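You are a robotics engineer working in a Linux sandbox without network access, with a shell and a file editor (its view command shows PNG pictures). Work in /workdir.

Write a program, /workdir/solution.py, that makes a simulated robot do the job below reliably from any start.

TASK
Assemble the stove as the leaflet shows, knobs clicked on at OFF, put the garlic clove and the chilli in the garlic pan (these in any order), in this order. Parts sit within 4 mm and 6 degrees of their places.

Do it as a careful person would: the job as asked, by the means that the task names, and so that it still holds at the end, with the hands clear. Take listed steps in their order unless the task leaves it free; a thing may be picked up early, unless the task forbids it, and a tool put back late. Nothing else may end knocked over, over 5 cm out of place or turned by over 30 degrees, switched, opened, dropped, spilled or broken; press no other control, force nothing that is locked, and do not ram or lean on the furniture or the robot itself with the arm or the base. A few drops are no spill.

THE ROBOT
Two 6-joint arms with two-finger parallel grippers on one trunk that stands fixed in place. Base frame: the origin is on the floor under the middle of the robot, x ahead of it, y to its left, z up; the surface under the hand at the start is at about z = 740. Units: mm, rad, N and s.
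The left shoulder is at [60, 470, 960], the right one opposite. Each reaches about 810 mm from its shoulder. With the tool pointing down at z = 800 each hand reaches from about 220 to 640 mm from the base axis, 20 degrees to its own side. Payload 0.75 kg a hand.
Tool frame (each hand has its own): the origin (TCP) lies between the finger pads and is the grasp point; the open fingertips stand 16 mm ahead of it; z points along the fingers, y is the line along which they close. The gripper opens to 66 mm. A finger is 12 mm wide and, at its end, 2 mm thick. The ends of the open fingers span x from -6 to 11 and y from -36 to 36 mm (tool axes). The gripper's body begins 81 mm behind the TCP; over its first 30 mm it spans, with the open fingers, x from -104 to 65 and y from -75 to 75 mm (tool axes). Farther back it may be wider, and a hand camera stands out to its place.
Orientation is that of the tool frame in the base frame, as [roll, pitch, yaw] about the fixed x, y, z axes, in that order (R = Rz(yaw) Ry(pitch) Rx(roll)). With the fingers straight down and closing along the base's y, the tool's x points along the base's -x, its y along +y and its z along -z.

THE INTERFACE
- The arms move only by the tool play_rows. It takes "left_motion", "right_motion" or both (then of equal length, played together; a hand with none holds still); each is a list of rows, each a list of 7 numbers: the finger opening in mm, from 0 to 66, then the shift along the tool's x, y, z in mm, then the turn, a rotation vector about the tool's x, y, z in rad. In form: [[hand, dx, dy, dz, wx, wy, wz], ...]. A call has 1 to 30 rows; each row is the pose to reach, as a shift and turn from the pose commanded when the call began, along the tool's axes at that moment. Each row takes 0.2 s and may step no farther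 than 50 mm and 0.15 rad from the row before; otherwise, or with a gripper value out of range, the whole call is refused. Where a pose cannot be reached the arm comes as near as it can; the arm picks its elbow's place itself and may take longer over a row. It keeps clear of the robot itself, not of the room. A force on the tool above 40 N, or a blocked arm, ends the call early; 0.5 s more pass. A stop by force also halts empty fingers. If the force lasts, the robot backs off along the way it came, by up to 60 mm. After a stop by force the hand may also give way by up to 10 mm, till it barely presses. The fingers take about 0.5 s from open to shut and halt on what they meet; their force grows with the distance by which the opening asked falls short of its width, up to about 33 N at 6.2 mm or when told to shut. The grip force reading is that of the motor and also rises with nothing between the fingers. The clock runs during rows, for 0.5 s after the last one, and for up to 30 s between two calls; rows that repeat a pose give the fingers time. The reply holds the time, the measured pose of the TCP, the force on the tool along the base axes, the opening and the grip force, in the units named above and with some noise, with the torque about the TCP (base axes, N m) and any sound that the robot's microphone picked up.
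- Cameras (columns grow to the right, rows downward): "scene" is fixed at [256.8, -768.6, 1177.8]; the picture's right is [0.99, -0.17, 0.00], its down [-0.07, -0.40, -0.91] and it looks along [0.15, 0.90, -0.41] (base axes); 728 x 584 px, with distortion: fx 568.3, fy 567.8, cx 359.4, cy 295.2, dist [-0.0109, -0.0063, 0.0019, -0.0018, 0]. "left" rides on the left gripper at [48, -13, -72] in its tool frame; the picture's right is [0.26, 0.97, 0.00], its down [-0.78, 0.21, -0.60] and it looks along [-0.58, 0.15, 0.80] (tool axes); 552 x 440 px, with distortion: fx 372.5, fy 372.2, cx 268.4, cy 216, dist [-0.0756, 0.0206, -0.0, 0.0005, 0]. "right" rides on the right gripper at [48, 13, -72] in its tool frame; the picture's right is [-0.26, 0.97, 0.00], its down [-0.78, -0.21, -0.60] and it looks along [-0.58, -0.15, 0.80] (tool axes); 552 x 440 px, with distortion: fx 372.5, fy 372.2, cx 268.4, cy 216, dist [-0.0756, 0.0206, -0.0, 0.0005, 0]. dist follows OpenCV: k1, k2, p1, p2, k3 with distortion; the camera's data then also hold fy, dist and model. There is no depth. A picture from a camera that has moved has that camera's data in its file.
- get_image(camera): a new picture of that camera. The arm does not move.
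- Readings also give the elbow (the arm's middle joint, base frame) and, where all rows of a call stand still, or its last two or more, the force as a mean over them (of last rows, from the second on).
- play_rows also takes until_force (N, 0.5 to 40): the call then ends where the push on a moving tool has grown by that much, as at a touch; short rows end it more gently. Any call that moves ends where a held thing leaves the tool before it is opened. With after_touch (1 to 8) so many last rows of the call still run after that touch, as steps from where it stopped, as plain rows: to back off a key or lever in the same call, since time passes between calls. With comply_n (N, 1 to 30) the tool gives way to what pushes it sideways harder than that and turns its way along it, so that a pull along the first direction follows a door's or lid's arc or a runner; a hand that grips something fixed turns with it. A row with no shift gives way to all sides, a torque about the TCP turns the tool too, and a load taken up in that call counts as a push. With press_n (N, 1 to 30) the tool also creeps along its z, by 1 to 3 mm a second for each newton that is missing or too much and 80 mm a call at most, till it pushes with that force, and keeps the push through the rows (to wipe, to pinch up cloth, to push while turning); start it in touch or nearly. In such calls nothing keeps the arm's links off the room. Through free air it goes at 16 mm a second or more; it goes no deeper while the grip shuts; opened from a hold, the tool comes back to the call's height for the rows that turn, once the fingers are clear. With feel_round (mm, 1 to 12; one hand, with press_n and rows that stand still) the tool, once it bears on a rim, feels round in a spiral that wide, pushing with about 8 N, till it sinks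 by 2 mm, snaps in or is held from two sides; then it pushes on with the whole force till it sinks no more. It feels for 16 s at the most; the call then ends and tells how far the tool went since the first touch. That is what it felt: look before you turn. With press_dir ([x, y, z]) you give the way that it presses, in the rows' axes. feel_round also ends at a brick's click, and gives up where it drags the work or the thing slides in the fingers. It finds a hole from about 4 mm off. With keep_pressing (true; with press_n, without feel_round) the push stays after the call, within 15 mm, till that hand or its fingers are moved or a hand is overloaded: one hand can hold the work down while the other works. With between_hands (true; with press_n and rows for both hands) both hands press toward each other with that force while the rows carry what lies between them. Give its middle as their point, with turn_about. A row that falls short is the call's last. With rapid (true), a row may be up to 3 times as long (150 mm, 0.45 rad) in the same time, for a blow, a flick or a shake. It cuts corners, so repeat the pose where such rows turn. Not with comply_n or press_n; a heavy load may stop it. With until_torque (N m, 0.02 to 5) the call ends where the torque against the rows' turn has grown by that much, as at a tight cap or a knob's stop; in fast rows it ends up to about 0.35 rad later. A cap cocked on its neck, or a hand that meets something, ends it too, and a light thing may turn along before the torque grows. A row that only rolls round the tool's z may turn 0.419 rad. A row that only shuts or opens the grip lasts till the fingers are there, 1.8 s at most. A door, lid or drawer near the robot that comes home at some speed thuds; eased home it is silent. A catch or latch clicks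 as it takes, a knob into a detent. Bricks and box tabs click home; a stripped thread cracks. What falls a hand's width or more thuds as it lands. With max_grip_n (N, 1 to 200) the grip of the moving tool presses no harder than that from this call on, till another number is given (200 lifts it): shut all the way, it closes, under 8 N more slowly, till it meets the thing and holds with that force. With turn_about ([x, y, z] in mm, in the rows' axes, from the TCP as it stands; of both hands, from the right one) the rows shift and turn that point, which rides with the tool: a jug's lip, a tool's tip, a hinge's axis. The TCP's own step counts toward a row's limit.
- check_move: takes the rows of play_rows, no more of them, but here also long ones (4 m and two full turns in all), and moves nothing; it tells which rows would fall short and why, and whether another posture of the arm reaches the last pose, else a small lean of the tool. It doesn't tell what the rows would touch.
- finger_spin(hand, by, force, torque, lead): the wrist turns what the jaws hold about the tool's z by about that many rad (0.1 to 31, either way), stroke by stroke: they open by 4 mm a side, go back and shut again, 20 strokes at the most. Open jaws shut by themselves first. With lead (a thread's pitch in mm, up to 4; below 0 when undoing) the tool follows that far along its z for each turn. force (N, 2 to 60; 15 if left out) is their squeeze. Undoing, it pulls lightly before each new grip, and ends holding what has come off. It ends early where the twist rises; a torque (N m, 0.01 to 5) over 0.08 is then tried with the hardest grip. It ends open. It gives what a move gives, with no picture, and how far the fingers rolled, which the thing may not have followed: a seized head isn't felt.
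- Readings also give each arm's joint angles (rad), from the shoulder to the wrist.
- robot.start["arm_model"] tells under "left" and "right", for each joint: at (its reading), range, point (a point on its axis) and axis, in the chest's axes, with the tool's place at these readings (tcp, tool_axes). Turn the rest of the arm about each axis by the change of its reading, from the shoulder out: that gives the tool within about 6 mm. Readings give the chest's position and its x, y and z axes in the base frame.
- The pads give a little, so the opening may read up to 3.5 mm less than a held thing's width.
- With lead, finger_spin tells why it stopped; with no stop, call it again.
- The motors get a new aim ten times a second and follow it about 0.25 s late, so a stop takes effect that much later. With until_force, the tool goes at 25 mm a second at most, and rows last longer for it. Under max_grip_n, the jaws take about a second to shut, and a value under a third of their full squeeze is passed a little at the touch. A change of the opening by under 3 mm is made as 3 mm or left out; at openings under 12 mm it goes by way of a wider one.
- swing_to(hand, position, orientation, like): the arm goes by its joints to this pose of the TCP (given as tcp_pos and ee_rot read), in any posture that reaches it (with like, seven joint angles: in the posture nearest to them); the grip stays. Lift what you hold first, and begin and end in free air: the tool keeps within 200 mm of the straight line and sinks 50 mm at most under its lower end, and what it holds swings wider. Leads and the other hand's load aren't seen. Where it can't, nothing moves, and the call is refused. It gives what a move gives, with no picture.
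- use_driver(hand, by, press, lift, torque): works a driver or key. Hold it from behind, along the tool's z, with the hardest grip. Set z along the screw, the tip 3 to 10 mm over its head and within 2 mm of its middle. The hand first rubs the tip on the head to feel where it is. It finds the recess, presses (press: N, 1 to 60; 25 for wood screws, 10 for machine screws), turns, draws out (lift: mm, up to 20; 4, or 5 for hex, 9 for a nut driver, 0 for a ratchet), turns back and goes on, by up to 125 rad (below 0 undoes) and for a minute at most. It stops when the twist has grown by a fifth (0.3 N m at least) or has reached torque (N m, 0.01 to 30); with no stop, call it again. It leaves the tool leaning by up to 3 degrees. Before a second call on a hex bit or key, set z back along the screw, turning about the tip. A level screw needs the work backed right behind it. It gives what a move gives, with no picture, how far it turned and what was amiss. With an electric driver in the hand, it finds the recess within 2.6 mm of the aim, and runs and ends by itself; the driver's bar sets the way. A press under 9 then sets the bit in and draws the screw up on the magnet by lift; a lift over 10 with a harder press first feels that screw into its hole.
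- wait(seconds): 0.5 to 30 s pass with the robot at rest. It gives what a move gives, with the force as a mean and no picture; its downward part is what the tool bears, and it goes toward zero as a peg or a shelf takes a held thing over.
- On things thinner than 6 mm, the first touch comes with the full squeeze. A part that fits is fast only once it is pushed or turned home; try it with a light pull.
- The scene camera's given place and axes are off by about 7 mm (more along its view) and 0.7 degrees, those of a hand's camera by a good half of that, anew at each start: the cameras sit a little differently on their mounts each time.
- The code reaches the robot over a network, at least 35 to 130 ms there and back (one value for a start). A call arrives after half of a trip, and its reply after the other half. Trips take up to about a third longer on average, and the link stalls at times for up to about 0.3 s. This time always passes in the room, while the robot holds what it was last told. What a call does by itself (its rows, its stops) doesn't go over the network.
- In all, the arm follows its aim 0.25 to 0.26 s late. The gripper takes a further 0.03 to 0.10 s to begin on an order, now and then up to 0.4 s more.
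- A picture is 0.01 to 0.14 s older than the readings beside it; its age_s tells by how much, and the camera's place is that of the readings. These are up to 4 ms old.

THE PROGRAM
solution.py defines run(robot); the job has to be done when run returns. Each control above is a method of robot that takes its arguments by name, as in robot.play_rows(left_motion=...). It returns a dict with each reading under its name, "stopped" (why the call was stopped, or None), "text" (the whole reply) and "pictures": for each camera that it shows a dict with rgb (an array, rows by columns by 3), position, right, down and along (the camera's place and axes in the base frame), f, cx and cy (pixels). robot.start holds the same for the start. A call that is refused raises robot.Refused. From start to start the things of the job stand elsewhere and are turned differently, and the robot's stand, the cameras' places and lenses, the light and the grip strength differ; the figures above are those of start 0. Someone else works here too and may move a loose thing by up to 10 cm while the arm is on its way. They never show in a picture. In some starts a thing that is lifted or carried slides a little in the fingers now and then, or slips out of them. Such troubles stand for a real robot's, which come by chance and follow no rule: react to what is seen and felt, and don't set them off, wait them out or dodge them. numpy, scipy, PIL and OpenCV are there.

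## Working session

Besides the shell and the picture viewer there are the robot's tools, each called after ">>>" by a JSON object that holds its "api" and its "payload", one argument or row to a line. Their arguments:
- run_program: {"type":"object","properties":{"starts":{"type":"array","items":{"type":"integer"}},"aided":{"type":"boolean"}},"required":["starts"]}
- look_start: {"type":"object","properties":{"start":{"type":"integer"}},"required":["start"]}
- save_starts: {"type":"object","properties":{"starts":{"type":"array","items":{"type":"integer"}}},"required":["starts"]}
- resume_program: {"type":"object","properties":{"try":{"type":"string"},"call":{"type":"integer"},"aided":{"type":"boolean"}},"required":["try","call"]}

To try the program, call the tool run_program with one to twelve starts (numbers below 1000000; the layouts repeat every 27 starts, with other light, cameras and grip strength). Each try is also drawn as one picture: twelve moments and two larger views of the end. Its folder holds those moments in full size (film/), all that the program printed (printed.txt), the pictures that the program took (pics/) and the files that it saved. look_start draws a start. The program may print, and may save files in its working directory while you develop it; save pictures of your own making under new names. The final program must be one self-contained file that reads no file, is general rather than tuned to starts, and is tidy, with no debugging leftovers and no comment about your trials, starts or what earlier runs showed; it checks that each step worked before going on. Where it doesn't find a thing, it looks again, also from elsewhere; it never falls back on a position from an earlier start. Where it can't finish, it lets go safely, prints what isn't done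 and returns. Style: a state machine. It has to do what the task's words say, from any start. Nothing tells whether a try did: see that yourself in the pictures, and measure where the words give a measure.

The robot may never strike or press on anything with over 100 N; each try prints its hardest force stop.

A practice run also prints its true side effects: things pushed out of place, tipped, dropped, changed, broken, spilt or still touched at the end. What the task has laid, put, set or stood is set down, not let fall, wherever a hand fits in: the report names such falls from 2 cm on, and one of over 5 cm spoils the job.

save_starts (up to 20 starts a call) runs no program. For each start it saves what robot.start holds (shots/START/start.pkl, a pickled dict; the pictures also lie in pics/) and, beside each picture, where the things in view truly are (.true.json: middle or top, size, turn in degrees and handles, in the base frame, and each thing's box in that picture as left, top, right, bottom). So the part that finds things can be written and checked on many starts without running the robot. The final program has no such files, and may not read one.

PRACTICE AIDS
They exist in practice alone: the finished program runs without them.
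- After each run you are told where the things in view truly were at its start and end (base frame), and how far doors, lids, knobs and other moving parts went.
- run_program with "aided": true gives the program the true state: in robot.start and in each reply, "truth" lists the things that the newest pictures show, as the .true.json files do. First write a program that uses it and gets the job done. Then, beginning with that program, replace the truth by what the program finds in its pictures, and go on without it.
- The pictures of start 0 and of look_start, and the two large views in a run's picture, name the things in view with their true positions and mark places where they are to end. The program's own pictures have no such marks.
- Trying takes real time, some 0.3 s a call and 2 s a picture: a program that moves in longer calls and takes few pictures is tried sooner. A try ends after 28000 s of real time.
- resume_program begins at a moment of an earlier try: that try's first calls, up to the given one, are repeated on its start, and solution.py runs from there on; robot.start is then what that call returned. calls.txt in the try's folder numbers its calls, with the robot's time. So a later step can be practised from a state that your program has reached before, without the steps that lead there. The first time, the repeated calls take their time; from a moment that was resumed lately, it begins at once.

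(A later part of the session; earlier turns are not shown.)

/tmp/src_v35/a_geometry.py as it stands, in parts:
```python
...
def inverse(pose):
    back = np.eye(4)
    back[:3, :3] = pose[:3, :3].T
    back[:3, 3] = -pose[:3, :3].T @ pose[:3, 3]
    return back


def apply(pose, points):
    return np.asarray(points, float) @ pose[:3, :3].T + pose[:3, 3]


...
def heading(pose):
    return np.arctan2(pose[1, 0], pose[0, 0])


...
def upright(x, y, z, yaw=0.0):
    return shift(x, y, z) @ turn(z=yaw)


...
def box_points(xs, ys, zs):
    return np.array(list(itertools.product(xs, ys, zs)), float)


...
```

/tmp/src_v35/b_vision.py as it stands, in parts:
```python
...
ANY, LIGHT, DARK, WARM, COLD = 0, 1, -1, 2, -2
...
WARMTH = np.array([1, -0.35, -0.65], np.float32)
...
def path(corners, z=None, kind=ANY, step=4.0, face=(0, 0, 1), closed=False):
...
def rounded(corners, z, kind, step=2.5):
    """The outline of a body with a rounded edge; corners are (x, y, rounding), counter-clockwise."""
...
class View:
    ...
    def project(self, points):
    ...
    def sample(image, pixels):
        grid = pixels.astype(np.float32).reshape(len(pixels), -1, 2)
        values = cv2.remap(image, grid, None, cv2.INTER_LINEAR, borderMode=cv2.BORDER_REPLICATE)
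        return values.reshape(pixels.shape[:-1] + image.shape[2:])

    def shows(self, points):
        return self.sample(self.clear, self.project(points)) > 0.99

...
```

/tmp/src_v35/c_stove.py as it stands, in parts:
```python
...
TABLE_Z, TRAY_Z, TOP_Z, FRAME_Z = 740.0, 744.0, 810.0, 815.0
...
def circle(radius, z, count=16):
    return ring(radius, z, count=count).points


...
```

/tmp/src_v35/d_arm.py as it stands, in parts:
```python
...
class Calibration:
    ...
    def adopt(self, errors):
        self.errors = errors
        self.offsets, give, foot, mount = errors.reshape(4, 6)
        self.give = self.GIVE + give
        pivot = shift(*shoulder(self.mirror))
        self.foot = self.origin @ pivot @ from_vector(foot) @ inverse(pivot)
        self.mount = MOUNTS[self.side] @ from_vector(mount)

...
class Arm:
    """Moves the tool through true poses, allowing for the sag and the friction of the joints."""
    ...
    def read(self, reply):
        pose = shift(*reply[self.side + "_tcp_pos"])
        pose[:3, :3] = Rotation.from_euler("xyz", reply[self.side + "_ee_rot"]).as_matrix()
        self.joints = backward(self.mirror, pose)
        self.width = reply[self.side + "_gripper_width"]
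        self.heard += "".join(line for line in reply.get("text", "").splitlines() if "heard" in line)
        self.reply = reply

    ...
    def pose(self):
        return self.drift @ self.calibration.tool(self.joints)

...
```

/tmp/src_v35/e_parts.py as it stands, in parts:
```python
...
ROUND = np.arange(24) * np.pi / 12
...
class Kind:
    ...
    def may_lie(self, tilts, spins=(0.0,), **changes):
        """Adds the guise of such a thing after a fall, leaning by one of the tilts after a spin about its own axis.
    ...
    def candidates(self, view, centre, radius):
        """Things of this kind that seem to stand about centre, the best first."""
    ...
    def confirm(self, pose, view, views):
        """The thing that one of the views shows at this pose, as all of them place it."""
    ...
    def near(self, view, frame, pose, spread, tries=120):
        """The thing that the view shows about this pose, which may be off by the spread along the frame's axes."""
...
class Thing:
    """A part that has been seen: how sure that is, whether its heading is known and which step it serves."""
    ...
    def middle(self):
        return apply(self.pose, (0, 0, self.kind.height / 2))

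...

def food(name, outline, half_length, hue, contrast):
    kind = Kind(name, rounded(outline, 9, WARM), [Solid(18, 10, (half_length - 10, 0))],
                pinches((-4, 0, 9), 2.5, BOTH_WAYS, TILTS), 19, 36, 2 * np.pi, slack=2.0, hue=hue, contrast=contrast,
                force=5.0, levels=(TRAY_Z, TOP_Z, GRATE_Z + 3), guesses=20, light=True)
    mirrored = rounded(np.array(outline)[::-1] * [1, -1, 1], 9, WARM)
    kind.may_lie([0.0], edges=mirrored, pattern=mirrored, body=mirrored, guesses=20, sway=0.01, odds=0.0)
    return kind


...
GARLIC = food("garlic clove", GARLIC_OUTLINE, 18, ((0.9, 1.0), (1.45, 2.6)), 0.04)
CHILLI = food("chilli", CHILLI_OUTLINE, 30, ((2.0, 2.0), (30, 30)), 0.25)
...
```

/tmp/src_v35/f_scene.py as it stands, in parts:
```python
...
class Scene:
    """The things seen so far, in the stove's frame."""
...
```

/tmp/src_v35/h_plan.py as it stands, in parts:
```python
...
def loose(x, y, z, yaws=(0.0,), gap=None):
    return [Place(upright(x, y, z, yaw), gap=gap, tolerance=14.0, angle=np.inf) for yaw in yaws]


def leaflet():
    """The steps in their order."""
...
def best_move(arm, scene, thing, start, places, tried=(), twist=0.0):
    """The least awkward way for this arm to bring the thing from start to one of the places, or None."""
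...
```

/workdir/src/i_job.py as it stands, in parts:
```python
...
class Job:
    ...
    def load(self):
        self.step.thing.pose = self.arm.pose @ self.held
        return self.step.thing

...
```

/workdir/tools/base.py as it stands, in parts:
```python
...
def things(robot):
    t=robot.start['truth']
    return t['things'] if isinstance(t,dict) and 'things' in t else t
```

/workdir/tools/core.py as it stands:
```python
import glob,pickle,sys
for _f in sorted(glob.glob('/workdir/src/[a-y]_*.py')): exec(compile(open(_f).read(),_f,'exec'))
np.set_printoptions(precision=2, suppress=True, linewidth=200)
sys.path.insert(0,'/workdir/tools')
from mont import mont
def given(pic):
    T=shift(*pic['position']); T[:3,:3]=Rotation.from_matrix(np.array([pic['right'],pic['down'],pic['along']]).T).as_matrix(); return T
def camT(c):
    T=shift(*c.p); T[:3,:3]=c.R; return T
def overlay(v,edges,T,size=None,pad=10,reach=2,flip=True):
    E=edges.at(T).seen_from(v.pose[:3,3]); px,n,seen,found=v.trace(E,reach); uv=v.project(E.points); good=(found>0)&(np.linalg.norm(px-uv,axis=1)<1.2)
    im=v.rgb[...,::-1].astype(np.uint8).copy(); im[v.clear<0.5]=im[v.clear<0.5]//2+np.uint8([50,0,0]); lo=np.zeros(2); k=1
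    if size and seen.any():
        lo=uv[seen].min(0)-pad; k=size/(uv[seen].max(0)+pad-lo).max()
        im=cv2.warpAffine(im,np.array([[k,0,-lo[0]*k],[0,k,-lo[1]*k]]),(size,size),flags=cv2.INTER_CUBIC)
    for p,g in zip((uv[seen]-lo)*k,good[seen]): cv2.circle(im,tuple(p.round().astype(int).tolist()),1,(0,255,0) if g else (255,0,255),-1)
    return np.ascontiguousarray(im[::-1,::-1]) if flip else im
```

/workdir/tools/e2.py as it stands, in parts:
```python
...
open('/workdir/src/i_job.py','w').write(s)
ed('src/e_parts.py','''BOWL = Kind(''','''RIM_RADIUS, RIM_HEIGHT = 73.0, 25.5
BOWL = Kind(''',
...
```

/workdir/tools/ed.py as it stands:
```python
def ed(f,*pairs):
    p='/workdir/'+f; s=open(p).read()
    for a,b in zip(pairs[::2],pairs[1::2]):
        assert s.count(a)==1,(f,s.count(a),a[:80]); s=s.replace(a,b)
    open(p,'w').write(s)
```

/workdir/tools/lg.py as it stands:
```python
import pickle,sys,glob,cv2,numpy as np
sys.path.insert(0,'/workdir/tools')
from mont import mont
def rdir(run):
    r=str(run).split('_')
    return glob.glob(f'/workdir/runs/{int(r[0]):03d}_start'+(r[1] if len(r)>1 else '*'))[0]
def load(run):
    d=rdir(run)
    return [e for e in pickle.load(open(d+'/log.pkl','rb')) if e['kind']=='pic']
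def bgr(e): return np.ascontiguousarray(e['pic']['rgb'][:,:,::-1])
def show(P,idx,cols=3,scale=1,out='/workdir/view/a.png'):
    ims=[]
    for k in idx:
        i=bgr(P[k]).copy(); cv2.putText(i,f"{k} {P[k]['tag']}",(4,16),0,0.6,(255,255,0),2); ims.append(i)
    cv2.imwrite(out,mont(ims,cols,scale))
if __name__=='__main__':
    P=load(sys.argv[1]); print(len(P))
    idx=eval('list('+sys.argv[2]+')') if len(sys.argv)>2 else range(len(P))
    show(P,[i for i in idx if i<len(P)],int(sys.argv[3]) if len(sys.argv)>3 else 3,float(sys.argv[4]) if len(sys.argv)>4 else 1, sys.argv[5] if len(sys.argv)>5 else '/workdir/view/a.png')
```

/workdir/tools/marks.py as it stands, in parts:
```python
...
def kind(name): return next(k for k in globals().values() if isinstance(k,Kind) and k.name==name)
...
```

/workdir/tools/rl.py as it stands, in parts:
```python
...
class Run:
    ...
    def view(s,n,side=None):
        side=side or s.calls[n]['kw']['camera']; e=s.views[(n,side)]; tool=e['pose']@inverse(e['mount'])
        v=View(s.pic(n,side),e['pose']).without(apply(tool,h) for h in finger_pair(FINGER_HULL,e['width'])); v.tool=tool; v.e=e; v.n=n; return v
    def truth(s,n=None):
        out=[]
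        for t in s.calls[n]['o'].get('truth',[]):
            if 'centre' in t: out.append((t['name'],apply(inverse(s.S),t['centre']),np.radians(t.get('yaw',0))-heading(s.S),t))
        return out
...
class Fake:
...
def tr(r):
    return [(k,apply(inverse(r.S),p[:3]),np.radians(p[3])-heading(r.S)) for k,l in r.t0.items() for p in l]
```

```bash
cd /workdir; cat dev/log.py | head -80; cat tools/mkresume.py; cat dev/resume.py; grep -l "start172\|start145\|start118\|start10$" -r /dev/null; ls -d runs/*start118 runs/*start10 runs/*start145 runs/*start37 runs/*start64 2>/dev/null; grep -h "PLAN garlic\|PLAN chilli" runs/*start118/out.txt runs/*start10/out.txt | cut -c1-170
```

```text
# ================= development harness
import pickle, time, traceback
np.set_printoptions(precision=1, suppress=True, linewidth=200)
LOG = []; OUT = open("out.txt", "w")
def note(*a): print(*a, file=OUT, flush=True)
class Proxy:
    def __init__(s, robot): s.r = robot; s.start = robot.start; s.Refused = robot.Refused; s.n = 0; s.truth = robot.start.get("truth"); s.clock = 0
    def __getattr__(s, name):
        def call(**kw):
            s.n += 1
            o = getattr(s.r, name)(**kw); s.truth = o.get("truth") or s.truth; s.clock = o.get("clock", s.clock)
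            LOG.append(dict(t="call", n=s.n, name=name, kw=kw, o={k: v for k, v in o.items() if k != "pictures"}))
            for p in o.get("pictures", {}).values(): p["n"] = s.n
            if o.get("stopped") or "press_n" in kw or "sound" in o.get("text", "") or "out of reach" in o.get("text", ""):
                note("  #%d" % s.n, name, "STOP" if o.get("stopped") else "", [l[:230] for l in o["text"].split("\n") if "out of" in l or not l.startswith(("left", "right", "chest", "clock", "truth", "stops so"))])
            return o
        return call
_view = Arm.view
def _logged_view(self, picture, joints):
    v = _view(self, picture, joints); v.n = picture.get("n", 0)
    LOG.append(dict(t="view", n=v.n, side=self.side, pose=v.pose, mount=self.calibration.mount, width=self.width, joints=joints, foot=self.calibration.foot))
    return v
Arm.view = _logged_view
def dev(main, robot):
    global ROBOT
    ROBOT = Proxy(robot); t0 = time.process_time()
    try: main(ROBOT)
    except Exception: note(traceback.format_exc()); print("CRASH", traceback.format_exc()[-300:])
    finally: note("cpu", round(time.process_time() - t0)); pickle.dump(LOG, open("log.pkl", "wb"))
"""mkresume.py RUN NDONE -> dev/resume.py : restores calibration and the first NDONE steps"""
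from rl import *
r=Run(sys.argv[1]); nd=int(sys.argv[2]); out={}
cal=[e for e in r.log if e['t']=='cal']
for side in ('left','right'):
    ks=[k for k,s in sorted(r.views) if s==side]
    e=r.views[(ks[1],side)]; mirror=1 if side=='right' else -1
    gm=inverse(forward(mirror,e['joints']))@given_pose(r.pic(ks[1],side))
    if cal: o,er=cal[0][side]
    else:
        cnt={}
        for v in r.log:
            if v['t']=='view' and v['side']==side: cnt[v['n']]=cnt.get(v['n'],0)+1
        ks=[k for k in ks if cnt[k]>1]
        a=Arm(Fake(r.start),side); shots=[(r.pic(k,side),r.views[(k,side)]['joints']) for k in ks]
        a.calibration.start_from(r.views[(ks[-1],side)]['foot']); print(side,len(ks),calibrate(a,shots),a.calibration.errors[:6]*1e3)
        o,er=a.calibration.origin,a.calibration.errors
    out[side]=(gm.tolist(),o.tolist(),er.tolist())
open('/workdir/dev/resume.py','w').write(f'''RESUME = {out!r}
STOVE_T.append(np.array({r.S.tolist()!r}))
Arm.given_mount = property(lambda self: np.array(RESUME[self.side][0]))
def _calibrate(self):
    for arm in self.arms:
        arm.calibration.origin = np.array(RESUME[arm.side][1]); arm.calibration.adopt(np.array(RESUME[arm.side][2]))
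        arm.synchronise()
    self.scene.to_base = inverse(self.arms[0].calibration.foot)
    self.arm = min(self.arms, key=lambda arm: abs(arm.pose[1, 3]))
    for step in self.steps[:{nd}]:
        step.thing = Thing(step.kind, step.places[0].pose.copy()); step.thing.step = step; step.done = step.reviewed = step.clicked = True
        step.clicked = step.places[0].clicks; self.scene.things.append(step.thing)
    return State.SURVEY
Job.calibrate = _calibrate
''')
RESUME = {'left': ([[0.2555025886761113, -0.7768718404399737, -0.5754898528307982, 48.39741454117328], [0.9668072337952166, 0.2043938306158953, 0.1533197139555184, -13.749644889511359], [-0.0014831928556892104, -0.5955613365032763, 0.8033084679009579, -72.91294488046788], [0.0, 0.0, 0.0, 1.0]], [[0.99954729388481, 0.03005831546172047, -0.0013057408460525062, -398.09866661953134], [-0.03006143662462834, 0.9995450738516894, -0.0024403620395560066, -244.03848611433966], [0.001231793658372942, 0.0024785097184292157, 0.9999961698296443, -2.798782514188474], [0.0, 0.0, 0.0, 1.0]], [1.174221772448843e-06, -0.0019265016537185452, 0.0006299495549164359, -0.05269944893159652, -0.017934297442991937, -0.014655905011310859, 5.92800470227099e-23, -4.062807344551638e-05, 2.465681475645499e-05, 0.0002122013723664613, -0.0006030440406731666, 3.93008319493255e-23, -0.19611717451257027, -0.12641161008108964, -0.5101517955582658, 0.0006527256534508805, -0.00022120777893184354, -0.00010695522116082558, -4.740936916953467, 1.07124542196094, -7.947504252107739, -0.0016195835218033902, 0.0016129761122191423, 0.0008788600281228925]), 'right': ([[-0.2566439586961602, -0.7767799228447316, -0.5751059293122412, 47.58570554146681], [0.9665055903591159, -0.2068226752756594, -0.15195829953114134, 13.444835421416343], [-0.0009067906818354443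, -0.5948422752773646, 0.8038419280390314, -72.41972817272813], [0.0, 0.0, 0.0, 1.0]], [[0.9998743123107344, 0.015489783239784505, -0.003380265717469449, -384.18523260333245], [-0.015489364767378878, 0.9998800213504658, 0.00014994430589557056, -246.05507547171487], [0.003382182762549969, -9.756729103369776e-05, 0.9999942756438082, -1.4306036909226805], [0.0, 0.0, 0.0, 1.0]], [8.760957546026398e-06, 0.006094424178985693, -0.005486941235685486, 0.002607637092623439, 0.014827580062769252, 0.031089702835760603, 1.650786626794537e-22, -0.00026697634782360557, -1.2215005858265791e-05, -7.663505772745052e-05, -0.00045951421639791836, 2.727543576147844e-22, 0.35013890376939943, -0.4843191966774214, 0.5682297016001597, -0.001109513744677343, -5.1821349451292424e-05, 0.0008725682984710439, 1.6428991340528116, 3.7194191150135887, -1.1551478660214143, -0.0032514114075314795, -0.00042469606799599427, 9.669855733259957e-05])}
STOVE_T.append(np.array([[0.9998476951563913, -0.01745240643728351, 0.0, 385.0], [0.01745240643728351, 0.9998476951563913, 0.0, 251.0], [0.0, 0.0, 1.0, 0.0], [0.0, 0.0, 0.0, 1.0]]))
Arm.given_mount = property(lambda self: np.array(RESUME[self.side][0]))
def _calibrate(self):
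    for arm in self.arms:
        arm.calibration.origin = np.array(RESUME[arm.side][1]); arm.calibration.adopt(np.array(RESUME[arm.side][2]))
        arm.synchronise()
    self.scene.to_base = inverse(self.arms[0].calibration.foot)
    self.arm = min(self.arms, key=lambda arm: abs(arm.pose[1, 3]))
    for step in self.steps[:6]:
        step.thing = Thing(step.kind, step.places[0].pose.copy()); step.thing.step = step; step.done = step.reviewed = step.clicked = True
        step.clicked = step.places[0].clicks; self.scene.things.append(step.thing)
    return State.SURVEY
Job.calibrate = _calibrate
runs/018_start10
runs/033_start118
runs/034_start145
#612 t=1188 PLAN garlic clove in the pan try 1 right cost 4.3 tilt 26 from (52.1 -467.9 744.2|-0.1 0.0 -22) to (-120.0 -185.0 810.0|0.0 0.0 -135) 
#633 t=1237 PLAN garlic clove in the pan try 2 left cost 2.9 tilt 26 from (-119.0 -183.1 810.0|0.0 0.0 -135) to (25.0 -112.7 847.0|0.0 0.0 -150) 
#653 t=1276 PLAN chilli in the pan try 1 right cost 0.9 tilt 0 from (138.0 -467.9 744.5|-0.0 -0.0 5) to (-15.8 -468.1 744.4|0.0 0.0 15) 
#673 t=1311 PLAN chilli in the pan try 2 right cost 6.6 tilt 26 from (-17.2 -468.7 744.4|0.0 0.0 15) to (-120.0 -185.0 810.0|0.0 0.0 -135) 
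#692 t=1356 PLAN chilli in the pan try 3 left cost 5.8 tilt 26 from (-119.5 -184.1 810.0|0.0 0.0 -135) to (45.0 -147.3 847.0|0.0 0.0 30) 
#905 t=1706 PLAN garlic clove in the pan try 1 right cost 3.0 tilt 26 from (53.4 -469.2 744.1|-0.1 0.0 -21) to (-120.0 -185.0 810.0|0.0 0.0 45)
#922 t=1748 PLAN garlic clove in the pan try 2 left cost 2.2 tilt 17 from (-120.1 -185.4 810.0|0.0 0.0 45) to (29.3 -108.7 847.0|0.0 0.0 -165)
#941 t=1789 PLAN chilli in the pan try 1 right cost 2.9 tilt 26 from (138.5 -468.1 744.0|-0.1 -0.0 5) to (-120.0 -185.0 810.0|0.0 0.0 45)
#962 t=1831 PLAN chilli in the pan try 2 left cost 2.3 tilt 17 from (-118.8 -184.5 810.0|0.0 0.0 45) to (29.3 -151.3 847.0|0.0 0.0 165)
```

```bash
cd /workdir; cat src/d_arm.py | sed -n 1,110p; sed -n 1,3p runs/035_start172/out.txt | cut -c1-600
```

```text
# ---------------------------------------------------------------- one arm: its calibration, moves and camera

class Calibration:
    """Where an arm's tool and camera truly are for given joint readings, in the stove's frame."""

    SPREAD = np.r_[0.01, 0.03, 0.03, 0.06, 0.06, 0.06,            # offsets of the joints
                   1e-6, 0.001, 0.001, 0.005, 0.005, 1e-6,        # their give under load
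                   30, 30, 4, 0.004, 0.004, 0.1,                  # the arm's foot
                   3.5, 2.5, 4, 0.005, 0.005, 0.005]              # the camera's mount
    GIVE = np.r_[0, 0.0003, 0, -0.005, -0.005, 0]
    JITTER = np.r_[0.3, 0.3, 0.3, 0.002, 0.002, 0.002]
    FINGER_JITTER = np.r_[0.7, 0.3, 0.3, 0.0007, 0.0007, 0.0007]

    def __init__(self, side):
        self.side, self.mirror = side, 1 if side == "right" else -1
        self.origin = np.eye(4)
        self.finger_match = None
        self.adopt(np.zeros(len(self.SPREAD)))

    def start_from(self, origin):
        self.origin = origin
        self.adopt(self.errors)

    def adopt(self, errors):
        self.errors = errors
        self.offsets, give, foot, mount = errors.reshape(4, 6)
        self.give = self.GIVE + give
        pivot = shift(*shoulder(self.mirror))
        self.foot = self.origin @ pivot @ from_vector(foot) @ inverse(pivot)
        self.mount = MOUNTS[self.side] @ from_vector(mount)

    def tool(self, joints):
        return self.foot @ forward(self.mirror, joints + self.offsets + self.give * loads(joints))

    def joints(self, tool):
        true = backward(self.mirror, inverse(self.foot) @ tool)
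        return true - self.offsets - self.give * loads(true - self.offsets)

    def solve(self, sightings):
        """Fits all errors to the fingers as seen and to (joints, match) pairs that locate the camera."""
        def weight(match, floor):
            spread = np.linalg.inv(match.information / 4 + 1e-6 * np.eye(6)) + np.diag(floor ** 2)
            return np.linalg.cholesky(np.linalg.inv(spread)).T

        weights = [weight(match, self.JITTER) for _, match in sightings]
        finger_weight = weight(self.finger_match, self.FINGER_JITTER)

        def misses(scaled):
            self.adopt(scaled * self.SPREAD)
            rows = [scaled, finger_weight @ to_vector(inverse(self.finger_match.pose) @ self.mount)]
            for (joints, match), weights_here in zip(sightings, weights):
                miss = weights_here @ to_vector(inverse(match.pose) @ self.tool(joints) @ self.mount)
                rows.append(miss / (1 + miss @ miss / 25) ** 0.4)
            return np.concatenate(rows)

        self.adopt(least_squares(misses, self.errors / self.SPREAD, method="lm").x * self.SPREAD)


class Arm:
    """Moves the tool through true poses, allowing for the sag and the friction of the joints."""

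    SAG = np.array([0, 2.3, 3.0, 0, 10, 0]) * 1e-3

    def __init__(self, robot, side):
        self.robot, self.side = robot, side
        self.calibration = Calibration(side)
        self.mirror = self.calibration.mirror
        self.drift = np.eye(4)
        self.extra_sag, self.empty_sag = np.zeros(6), np.zeros(6)
        self.friction = np.array([4, 11, 10, 3, 3, 4]) * 1e-3
        self.opening, self.heard = OPEN, ""
        self.read(robot.start)
        self.command, self.in_step = self.joints - self.sag(self.joints), False

    def read(self, reply):
        pose = shift(*reply[self.side + "_tcp_pos"])
        pose[:3, :3] = Rotation.from_euler("xyz", reply[self.side + "_ee_rot"]).as_matrix()
        self.joints = backward(self.mirror, pose)
        self.width = reply[self.side + "_gripper_width"]
        self.heard += "".join(line for line in reply.get("text", "").splitlines() if "heard" in line)
        self.reply = reply

    @property
    def pose(self):
        return self.drift @ self.calibration.tool(self.joints)

    @property
    def shoulder(self):
        return apply(self.calibration.foot, shoulder(self.mirror))

    def joints_for(self, pose):
        return self.calibration.joints(inverse(self.drift) @ pose)

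    def joints_near(self, pose, joints):
        """The posture within the limits that comes nearest to the pose on the way from these joint angles."""
        return np.clip(joints + wrap(self.joints_for(pose) - joints), JOINT_LOW - 0.03, JOINT_HIGH + 0.03)

    def reaches(self, pose):
        return within_limits(self.joints_for(pose))

    def sag(self, joints):
        return self.SAG * loads(joints) + self.extra_sag

    def play(self, commands, **options):
        """Plays joint commands as rows; tells whether all of them were played."""
        steps, last = [], self.command
        for command in commands:
            step = to_vector(inverse(forward(self.mirror, last)) @ forward(self.mirror, command))
CAL left [ 0.9 -4.9  7.9 -0.5  1.6 39.6] [ 3.6  1.5 -5.9] (405.8 326.0 1.3|-0.0 -0.1 -1)
CAL right [-0.2 -2.7 -2.3 68.1  7.4 -1.7] [ 2.5  3.5 -0.8] (388.1 339.8 1.3|0.1 -0.1 1)
SURVEY [] large burner head 1.00 (-120.9 -306.4 744.3|-0.1 -0.1 -0); small burner cap 0.96 (-120.1 -386.7 744.6|-0.1 -0.0 -0); garlic clove 0.64 (-147.6 -194.0 744.3|-0.0 -0.0 -90); drip bowl 0.96 (4.9 -349.6 743.7|-0.2 -0.1 -0); stove knob 1.00 (-118.5 -526.7 744.3|-0.0 0.0 -39); stove knob 0.98 (-119.4 -461.5 745.0|-0.1 -0.1 26); garlic clove 1.00 (52.7 -469.1 744.1|-0.1 0.0 -21); drip bowl 0.98 (176.9 -348.9 743.7|-0.2 0.1 0); large burner cap 0.98 (-17.5 -469.0 744.0|-0.1 -0.0 -0); chilli 1.00 (138.0 -469.3 744.1|-0.0 -0.0 6); small burner head 0.91 (218.2 -469.2 743.9|-0.2 0.0 0); stirrin
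```

```bash
cd /workdir/tools; export OMP_NUM_THREADS=1; cat ../src/c_stove.py | sed -n 1,30p; cat > pl.py <<'E'
"""offline planning scenes from logged calibrations"""
from rl import *
import os
def cal_of(d):
    f=d+'/cal.pkl'
    if not os.path.exists(f):
        log=pickle.load(open(d+'/log.pkl','rb')); c=[e for e in log if e['t']=='cal']
        pickle.dump(c[0] if c else None,open(f,'wb'))
    return pickle.load(open(f,'rb'))
NAMES={'garlic clove':GARLIC,'chilli':CHILLI}
def world(d,ndone=12):
    from lay import truth
    st=int(d.split('start')[1]); c=cal_of(d)
    if not c: return None
    arms=[Arm(Fake(st),s) for s in ('left','right')]
    for a in arms: a.calibration.origin=c[a.side][0]; a.calibration.adopt(c[a.side][1])
    sc=Scene(); sc.to_base=inverse(arms[0].calibration.foot); steps=leaflet()
    for s in steps[:ndone]:
        s.thing=Thing(s.kind,s.places[0].pose.copy()); s.thing.step=s; s.done=True; sc.things.append(s.thing)
    t0=truth(st%27); b=t0['table stove body'][0]; S=upright(b[0],b[1],0,np.radians(b[3]+90))
    loose_={}
    for k,l in t0.items():
        for p in l:
            q=apply(inverse(S),p[:3]); yaw=np.radians(p[3])-heading(S)
            if k in NAMES: loose_[k]=Thing(NAMES[k],upright(q[0],q[1],TRAY_Z,yaw)); sc.things.append(loose_[k])
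            elif any(w in k for w in ('bowl','head','cap','knob')): sc.vacated.append(np.array([q[0],q[1],TRAY_Z]))
    return arms,sc,steps,loose_,b
def latest():
    out={}
    for d in sorted(glob.glob('/workdir/runs/03[1-9]_start*')):
        if os.path.exists(d+'/log.pkl'): out[int(d.split('start')[1])%27]=d
    return out
E
cat > t101.py <<'E'
from pl import *
import time
for d in ('/workdir/runs/035_start172','/workdir/runs/033_start118'):
    arms,sc,steps,L,b=world(d); print(d,b,[v[:2].round() for v in sc.vacated])
    for k,step in zip(('garlic clove','chilli'),steps[12:]):
        th=L[k]; print(k,th.pose[:3,3],np.degrees(heading(th.pose)))
        for spot in [(-120,-185,TOP_Z),(-100,-200,TOP_Z),(-120,-200,TOP_Z),(-125,-207,TOP_Z)]+[tuple(v) for v in sc.vacated]:
            t=time.time(); best=None; a1=a2=np.inf
            for dep in loose(*spot,ROUND,gap=1.0):
                m=best_move(arms[1],sc,th,th.pose,[dep]); 
                if m: a1=min(a1,m.cost)
                on=m and best_move(arms[0],sc,th,dep.pose,step.places)
                if on and (best is None or max(m.cost,on.cost)<max(best[:2])): best=(round(m.cost,1),round(on.cost,1),round(np.degrees(heading(dep.pose))))
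            print('  ',np.round(spot),round(a1,1),best,round(time.time()-t))
        sc.things.remove(th); sc.vacated.append(th.pose[:3,3])
E
timeout 550 python t101.py
```

```text
# ---------------------------------------------------------------- the stove body and the hand

TABLE_Z, TRAY_Z, TOP_Z, FRAME_Z = 740.0, 744.0, 810.0, 815.0
HEAD_Z, BOWL_Z, CAP_Z, GRATE_Z = 784.6, 792.2, 821.8, 844.0
HALF_DEPTH, HALF_WIDTH = 140.0, 240.0
BURNER_X, SPINDLE_X, SIDE_Y = 35.0, -104.0, 130.0
PANEL = (-102.0, -195.0, TOP_Z)
LARGE, SMALL = 1, -1


def strokes(lines, y=0.0):
    """Both edges of the printed strokes along these lines."""
    middle = joined(path(line, TOP_Z + 0.3, step=2.0) for line in lines).at(shift(-0.15, y + 0.1))
    left = 0.55 * np.cross([0, 0, 1], middle.directions)
    return joined(Edges(middle.points + kind * left, middle.directions, kind, (0, 0, 1)) for kind in (LIGHT, DARK))


def oval(x, y, height, width):
    return [(x + height * np.cos(a), y + width * np.sin(a)) for a in np.linspace(0, 2 * np.pi, 13)]


DIAL_LETTERS = [oval(-74.6, 6.6, 3.0, 2.9), [(-78, 1.2), (-71.6, 1.2), (-71.6, -3.4)],
                [(-78, -4.9), (-71.6, -4.9), (-71.6, -9.6)], [(-107.5, 35.3), (-99.3, 35.3)],
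                [(-107.5, 30.0), (-99.3, 30.0)], [(-107.5, 26.2), (-99.3, 26.2)], [(-103.5, 34), (-103.5, 31.3)],
                [(-127.3, 5.7), (-133.4, 5.7), (-133.4, 1.3)], oval(-130.7, -3.1, 2.9, 2.7)]
NAME_LETTERS = [[(-99.8, 90.0), (-106.6, 90.0), (-106.6, 85.0)], [(-107, 83.5), (-100, 80.6), (-107, 77.7)],
                [(-107, 75.0), (-100.3, 75.0), (-100.3, 71.0)],
                [(-106.6, 53), (-106.6, 58.1), (-100.3, 58.1), (-100.3, 53)],
/workdir/runs/035_start172 [408. 325. 780. -91.] [array([ 178., -347.]), array([   6., -350.]), array([-120., -307.]), array([ -15., -467.]), array([ 220., -466.]), array([-118., -387.]), array([-117., -462.]), array([-116., -527.])]
garlic clove [  56.2  -469.09  744.  ] -18.999999999999996
   [-120. -185.  810.] 2.9 (np.float64(2.9), np.float64(2.3), 45) 3
   [-100. -200.  810.] inf None 1
   [-120. -200.  810.] inf None 1
   [-125. -207.  810.] inf None 1
   [ 178. -347.  744.] 2.9 None 1
   [   6. -350.  744.] 1.2 (np.float64(1.8), np.float64(2.0), 105) 4
   [-120. -307.  744.] inf None 2
   [ -15. -467.  744.] 0.7 (np.float64(0.9), np.float64(3.3), -60) 4
   [ 220. -466.  744.] 2.2 None 2
   [-118. -387.  744.] 1.0 (np.float64(1.3), np.float64(1.4), -150) 7
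   [-117. -462.  744.] 0.9 (np.float64(1.2), np.float64(2.3), -90) 5
   [-116. -527.  744.] 0.9 None 3
chilli [ 141.16 -466.61  744.  ] 6.0
   [-120. -185.  810.] 2.7 (np.float64(2.7), np.float64(2.3), 45) 2
   [-100. -200.  810.] inf None 1
   [-120. -200.  810.] inf None 1
   [-125. -207.  810.] inf None 1
   [ 178. -347.  744.] 2.7 None 1
   [   6. -350.  744.] 1.7 (np.float64(2.1), np.float64(2.0), 105) 4
   [-120. -307.  744.] inf None 1
   [ -15. -467.  744.] 1.1 (np.float64(1.4), np.float64(3.3), -60) 4
   [ 220. -466.  744.] 2.0 None 1
   [-118. -387.  744.] 1.4 (np.float64(1.4), np.float64(1.4), 30) 6
   [-117. -462.  744.] 1.4 (np.float64(1.7), np.float64(2.3), -90) 5
   [-116. -527.  744.] 1.4 None 3
   [  56. -469.  744.] 1.1 None 2
/workdir/runs/033_start118 [408. 325. 780. -91.] [array([ 178., -347.]), array([   6., -350.]), array([-120., -307.]), array([ -15., -467.]), array([ 220., -466.]), array([-118., -387.]), array([-117., -462.]), array([-116., -527.])]
garlic clove [  56.2  -469.09  744.  ] -18.999999999999996
   [-120. -185.  810.] 2.9 (np.float64(2.9), np.float64(2.3), 45) 2
   [-100. -200.  810.] inf None 1
   [-120. -200.  810.] inf None 1
   [-125. -207.  810.] inf None 1
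   [ 178. -347.  744.] 2.8 None 2
   [   6. -350.  744.] 1.2 (np.float64(1.8), np.float64(2.0), 105) 4
   [-120. -307.  744.] inf None 2
   [ -15. -467.  744.] 0.7 (np.float64(0.9), np.float64(3.2), -60) 4
   [ 220. -466.  744.] 2.2 None 2
   [-118. -387.  744.] 1.0 (np.float64(1.3), np.float64(1.4), -150) 7
   [-117. -462.  744.] 0.9 (np.float64(1.3), np.float64(2.2), -90) 6
   [-116. -527.  744.] 0.9 None 3
chilli [ 141.16 -466.61  744.  ] 6.0
   [-120. -185.  810.] 2.8 (np.float64(2.8), np.float64(2.3), 45) 2
   [-100. -200.  810.] inf None 1
   [-120. -200.  810.] inf None 1
   [-125. -207.  810.] inf None 1
   [ 178. -347.  744.] 2.7 None 1
   [   6. -350.  744.] 1.6 (np.float64(2.1), np.float64(2.0), 105) 3
   [-120. -307.  744.] inf None 1
   [ -15. -467.  744.] 1.0 (np.float64(1.3), np.float64(3.2), -60) 4
   [ 220. -466.  744.] 2.0 None 1
   [-118. -387.  744.] 1.3 (np.float64(1.3), np.float64(1.4), 30) 5
   [-117. -462.  744.] 1.3 (np.float64(1.7), np.float64(2.2), -90) 5
   [-116. -527.  744.] 1.3 None 2
   [  56. -469.  744.] 1.0 None 2
```

```bash
cd /workdir/tools; export OMP_NUM_THREADS=1; cat > /tmp/e1.py <<'E'
from ed import ed
ed('src/e_parts.py','''    mirrored = rounded(np.array(outline)[::-1] * [1, -1, 1], 9, WARM)
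    kind.may_lie([0.0], edges=mirrored, pattern=mirrored, body=mirrored, guesses=20, sway=0.01, odds=0.0)
    return kind
''','''    x, y, _ = np.array(outline + outline[:1]).T
    tip = x.argmax()
    spine = (np.interp(x, x[:tip + 1], y[:tip + 1]) + np.interp(x, x[:tip - 1:-1], y[:tip - 1:-1]))[:-1] / 2
    for quarters in (1, 2):
        rolled = rounded(outline - np.outer(spine, [0, quarters, 0]), 9, WARM)
        kind.may_lie([0.0], edges=rolled, pattern=rolled, body=rolled, guesses=20, sway=0.01, odds=0.0)
    return kind
''','''def food(name, outline, half_length, hue, contrast):
''','''def food(name, outline, half_length, hue, contrast):
    """A bent piece of food: rolled by a quarter turn it looks straight, by two it is bent the other way."""
''')
E
python /tmp/e1.py; cat > t102.py <<'E'
from rl import *
r=Run('35_159')
vs=[r.view(n) for n in (612,614,617)]
ims=[]
for v in [r.view(n) for n in (580,596,606)]+vs:
    print(v.n,[ [(round(t.merit,2),np.round(t.middle())) for t in g.candidates(v,(-129,-171,810),25)[:1]] for g in GARLIC.guises])
for gi,g in enumerate(GARLIC.guises):
    for v in vs:
        c=g.candidates(v,(-129,-171,810),25)[0]
        t=g.confirm(c.pose,v,vs); print(gi,round(t.merit,2),t.middle(),np.degrees(heading(t.pose)).round())
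        ims.append(overlay(v,g.edges,t.pose,300))
cv2.imwrite('../view/t102.png',np.vstack([np.hstack(ims[i:i+3]) for i in (0,3,6)]))
E
python t102.py
```

```text
580 [[(np.float64(0.63), array([-132., -173.,  819.]))], [(np.float64(0.66), array([-129., -172.,  819.]))]]
596 [[(np.float64(0.63), array([-150., -187.,  819.]))], [(np.float64(0.59), array([-151., -160.,  819.]))]]
606 [[(np.float64(0.66), array([-133., -173.,  819.]))], [(np.float64(0.68), array([-129., -171.,  819.]))]]
612 [[(np.float64(0.61), array([-132., -173.,  819.]))], [(np.float64(0.61), array([-128., -171.,  819.]))]]
614 [[(np.float64(0.64), array([-133., -173.,  819.]))], [(np.float64(0.65), array([-129., -171.,  819.]))]]
617 [[(np.float64(0.57), array([-128., -172.,  819.]))], [(np.float64(0.54), array([-149., -188.,  819.]))]]
0 0.62 [-131.89 -172.75  815.13] -161.0
0 0.62 [-131.87 -172.77  815.18] -161.0
0 0.52 [-127.43 -172.4   813.31] -4.0
1 0.61 [-127.59 -171.39  814.23] 15.0
1 0.62 [-128.37 -171.37  818.39] 14.0
1 0.45 [-148.44 -188.1   819.05] -55.0Traceback (most recent call last):
  File "/tmp/e1.py", line 1, in <module>
    from ed import ed
ModuleNotFoundError: No module named 'ed'
Traceback (most recent call last):
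  File "/workdir/tools/t102.py", line 12, in <module>
    cv2.imwrite('../view/t102.png',np.vstack([np.hstack(ims[i:i+3]) for i in (0,3,6)]))
                                              ~~~~~~~~~^^^^^^^^^^^^
ValueError: need at least one array to concatenate
```

View /workdir/view/t102.png

```text
The path /workdir/view/t102.png does not exist. Please provide a valid path.
```

```bash
cd /workdir/tools; export OMP_NUM_THREADS=1 PYTHONPATH=/workdir/tools; python /tmp/e1.py; python t102.py
```

```text
Traceback (most recent call last):
  File "/workdir/tools/t102.py", line 1, in <module>
    from rl import *
  File "/workdir/tools/rl.py", line 1, in <module>
    from core import *
  File "/workdir/tools/core.py", line 2, in <module>
    for _f in sorted(glob.glob('/workdir/src/[a-y]_*.py')): exec(compile(open(_f).read(),_f,'exec'))
                                                            ~~~~^^^^^^^^^^^^^^^^^^^^^^^^^^^^^^^^^^^^
  File "/workdir/src/a_geometry.py", line 9, in <module>
    import cv2
ModuleNotFoundError: No module named 'cv2'
```

View /workdir/view/t102.png

```text
The path /workdir/view/t102.png does not exist. Please provide a valid path.
```

```bash
cd /workdir/tools; export OMP_NUM_THREADS=1; grep -n "spine" ../src/e_parts.py; python t102.py
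```

```text
249:    spine = (np.interp(x, x[:tip + 1], y[:tip + 1]) + np.interp(x, x[:tip - 1:-1], y[:tip - 1:-1]))[:-1] / 2
251:        rolled = rounded(outline - np.outer(spine, [0, quarters, 0]), 9, WARM)
580 [[(np.float64(0.63), array([-132., -173.,  819.]))], [(np.float64(0.69), array([-129., -172.,  819.]))], [(np.float64(0.67), array([-129., -172.,  819.]))]]
596 [[(np.float64(0.63), array([-150., -187.,  819.]))], [(np.float64(0.62), array([-149., -191.,  819.]))], [(np.float64(0.6), array([-149., -192.,  819.]))]]
606 [[(np.float64(0.66), array([-133., -173.,  819.]))], [(np.float64(0.71), array([-130., -172.,  819.]))], [(np.float64(0.68), array([-129., -171.,  819.]))]]
612 [[(np.float64(0.61), array([-132., -173.,  819.]))], [(np.float64(0.62), array([-130., -172.,  819.]))], [(np.float64(0.62), array([-129., -171.,  819.]))]]
614 [[(np.float64(0.64), array([-133., -173.,  819.]))], [(np.float64(0.67), array([-130., -172.,  819.]))], [(np.float64(0.66), array([-129., -171.,  819.]))]]
617 [[(np.float64(0.57), array([-128., -172.,  819.]))], [(np.float64(0.7), array([-130., -172.,  819.]))], [(np.float64(0.64), array([-128., -171.,  819.]))]]
0 0.62 [-131.89 -172.75  815.13] -161.0
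0 0.62 [-131.87 -172.77  815.18] -161.0
0 0.52 [-127.43 -172.4   813.31] -4.0
1 0.67 [-129.2  -172.12  814.93] 10.0
1 0.67 [-129.16 -172.06  815.04] 9.0
1 0.67 [-129.17 -172.11  815.  ] 10.0
2 0.64 [-128.88 -171.05  818.23] 20.0
2 0.64 [-128.44 -171.18  813.86] 20.0
2 0.63 [-128.22 -171.18  813.86] 21.0
```

View /workdir/view/t102.png

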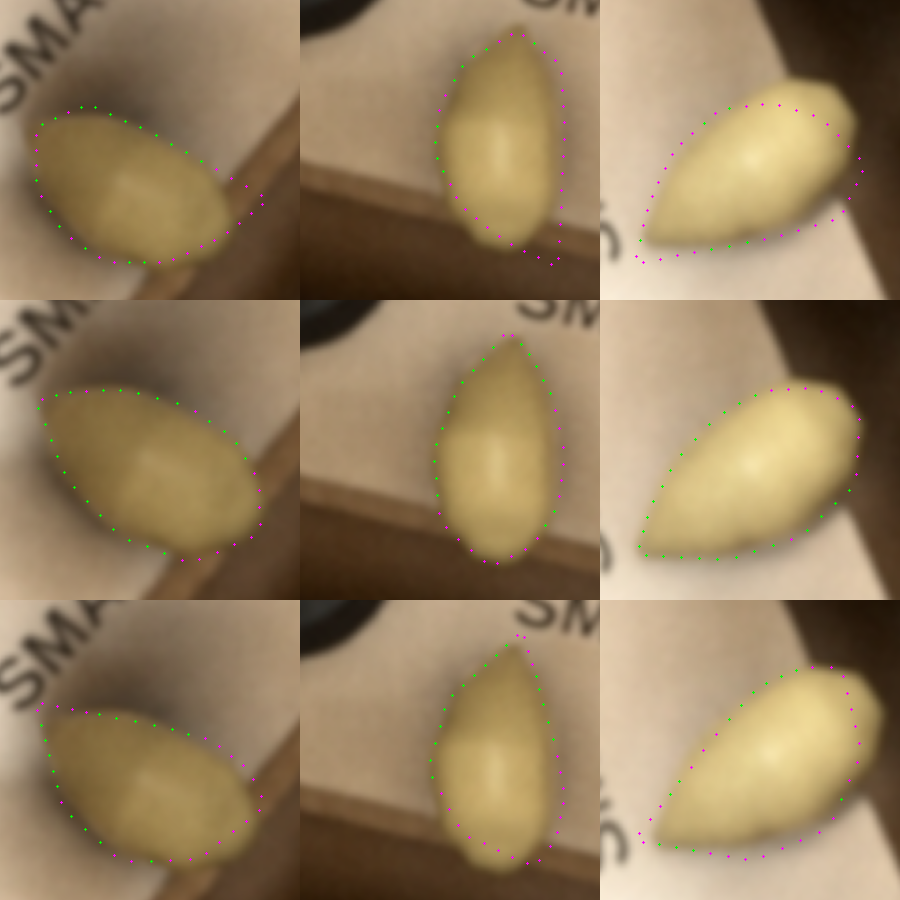

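```bash
cd /workdir/tools; export OMP_NUM_THREADS=1; cat > t103.py <<'E'
from rl import *
import re
rows={}
for d in sorted(glob.glob('/workdir/runs/035_start*')):
    r=Run('35_'+d.split('start')[1]); txt=open(d+'/out.txt').read()
    def col(v,pts):
        pts=np.array(pts,float); ok=v.shows(pts)
        if not ok.any(): return None
        return np.median(v.sample(v.tones,v.project(pts[ok])),0)
    P={k:(p,y) for k,p,y in tr(r)}
    # survey views of right arm
    for (n,side),e in sorted(r.views.items()):
        if side!='right' or not 25<n<70: continue
        v=r.view(n,side); g,gy=P['garlic clove']; G=upright(*g,gy)
        tray=col(v,apply(G,circle(32,-9)))
        if tray is None: continue
        for name,pts in (('garlic',apply(G,box_points((-6,0,4),(-5,0,4),[7]))),('wood',box_points((-50,0,50),(-252,),[740])),
              ('panel',box_points((-110,-90),(-215,-190),[810])),('cap',apply(upright(*P['large burner cap'][0],0),circle(20,5))),('spoon',apply(upright(*P['stirring spoon'][0],P['stirring spoon'][1]),box_points((-60,-30,0),(0,),[5]))),
              ('head',apply(upright(*P['large burner head'][0],0),circle(25,15)))):
            c=col(v,pts)
            if c is not None: rows.setdefault(name,[]).append(c-tray)
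for k,l in rows.items():
    l=np.array(l); print(k,len(l),'light',np.percentile(l.mean(1),[10,50,90]),'R-G',np.percentile(l[:,0]-l[:,1],[10,50,90]),'G-B',np.percentile(l[:,1]-l[:,2],[10,50,90]))
E
python t103.py 2>&1 | tail; python - <<'E'
from rl import *
print(Run('35_159').t0.keys())
E
```

```text
garlic 50 light [0.37 0.64 0.74] R-G [0.12 0.2  0.25] G-B [-0.05  0.02  0.1 ]
wood 44 light [-0.01  0.09  0.56] R-G [0.26 0.4  0.44] G-B [-0.14  0.05  0.18]
panel 16 light [0.73 0.8  0.93] R-G [0.14 0.2  0.24] G-B [-0.29 -0.21 -0.17]
cap 52 light [-0.14  0.2   0.56] R-G [0.1  0.42 0.5 ] G-B [-0.1   0.5   0.56]
head 33 light [0.43 0.61 0.74] R-G [0.18 0.21 0.25] G-B [-0.2  -0.16 -0.14]
spoon 48 light [-0.36 -0.13  0.18] R-G [0.26 0.51 0.71] G-B [0.04 0.15 0.25]
dict_keys(['table stove body', 'drip bowl', 'large burner head', 'large burner cap', 'pan support', 'small burner head', 'small burner cap', 'stirring spoon', 'garlic pan', 'stove knob', 'garlic clove', 'pan', 'chilli'])
```

```bash
cd /workdir/tools; export OMP_NUM_THREADS=1; cat > t104.py <<'E'
from rl import *
import re, core
cases=[]
for d in sorted(glob.glob('/workdir/runs/03[45]_start*'))[::2]:
    r=Run(d.split('/')[-1][1:3]+'_'+d.split('start')[1]); on=False
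    for l in open(d+'/out.txt'):
        m=re.match(r'#\d+ t=\d+ PLAN (\w+)',l)
        if m: on=m.group(1)=='garlic'
        m=re.match(r'\s+#(\d+) track .*?\] ([\d.]+) \(([-\d. ]+)\|[-\d.]+ [-\d.]+ (-?\d+)\)',l)
        if on and m:
            p=np.array(m.group(3).split(),float); cases.append((round(p[2]/10),r.view(int(m.group(1))),upright(*p,np.radians(float(m.group(4)))),0))
r=Run('35_159')
for n in (580,596,606,612,614,617): cases.append((0,r.view(n),upright(-129,-172,809,0.17),1))
for axis in ([1,-0.35,-0.65],[0.1,1.1,-0.9],[0.3,0.9,-0.9],[0.15,1.15,-0.85],[0.5,0.7,-1],[0.07,1.07,-0.93],[0.4,0.8,-0.8]):
    core.WARMTH[:]=axis; res={}
    for k,v,pose,g in cases:
        t=GARLIC.guises[g].near(v,pose,pose,(2.5,2.5,1.5,.01,.01,.1),6)
        res.setdefault(k if k<83 else 85,[]).append(t.merit)
    print(axis,{k:(len(l),round(float(np.min(l)),2),round(float(np.median(l)),2)) for k,l in sorted(res.items())})
E
python t104.py 2>&1 | tail
```

```text
[1, -0.35, -0.65] {0: (6, 0.62, 0.68), 74: (14, 0.79, 1.0), 75: (3, 1.0, 1.0), 81: (11, 0.64, 0.83), 85: (22, 0.91, 1.0)}
[0.1, 1.1, -0.9] {0: (6, 0.95, 0.96), 74: (14, 0.73, 1.0), 75: (3, 1.0, 1.0), 81: (11, 0.89, 0.99), 85: (22, 0.89, 1.0)}
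[0.3, 0.9, -0.9] {0: (6, 0.94, 0.96), 74: (14, 0.77, 1.0), 75: (3, 1.0, 1.0), 81: (11, 0.92, 0.99), 85: (22, 0.89, 1.0)}
[0.15, 1.15, -0.85] {0: (6, 0.92, 0.94), 74: (14, 0.97, 1.0), 75: (3, 1.0, 1.0), 81: (11, 0.76, 0.98), 85: (22, 0.89, 1.0)}
[0.5, 0.7, -1] {0: (6, 0.89, 0.94), 74: (14, 0.74, 1.0), 75: (3, 1.0, 1.0), 81: (11, 0.95, 1.0), 85: (22, 0.89, 1.0)}
[0.07, 1.07, -0.93] {0: (6, 0.94, 0.96), 74: (14, 0.62, 0.97), 75: (3, 0.95, 1.0), 81: (11, 0.95, 0.99), 85: (22, 0.89, 1.0)}
[0.4, 0.8, -0.8] {0: (6, 0.91, 0.93), 74: (14, 0.98, 1.0), 75: (3, 1.0, 1.0), 81: (11, 0.79, 0.98), 85: (22, 0.89, 1.0)}
```

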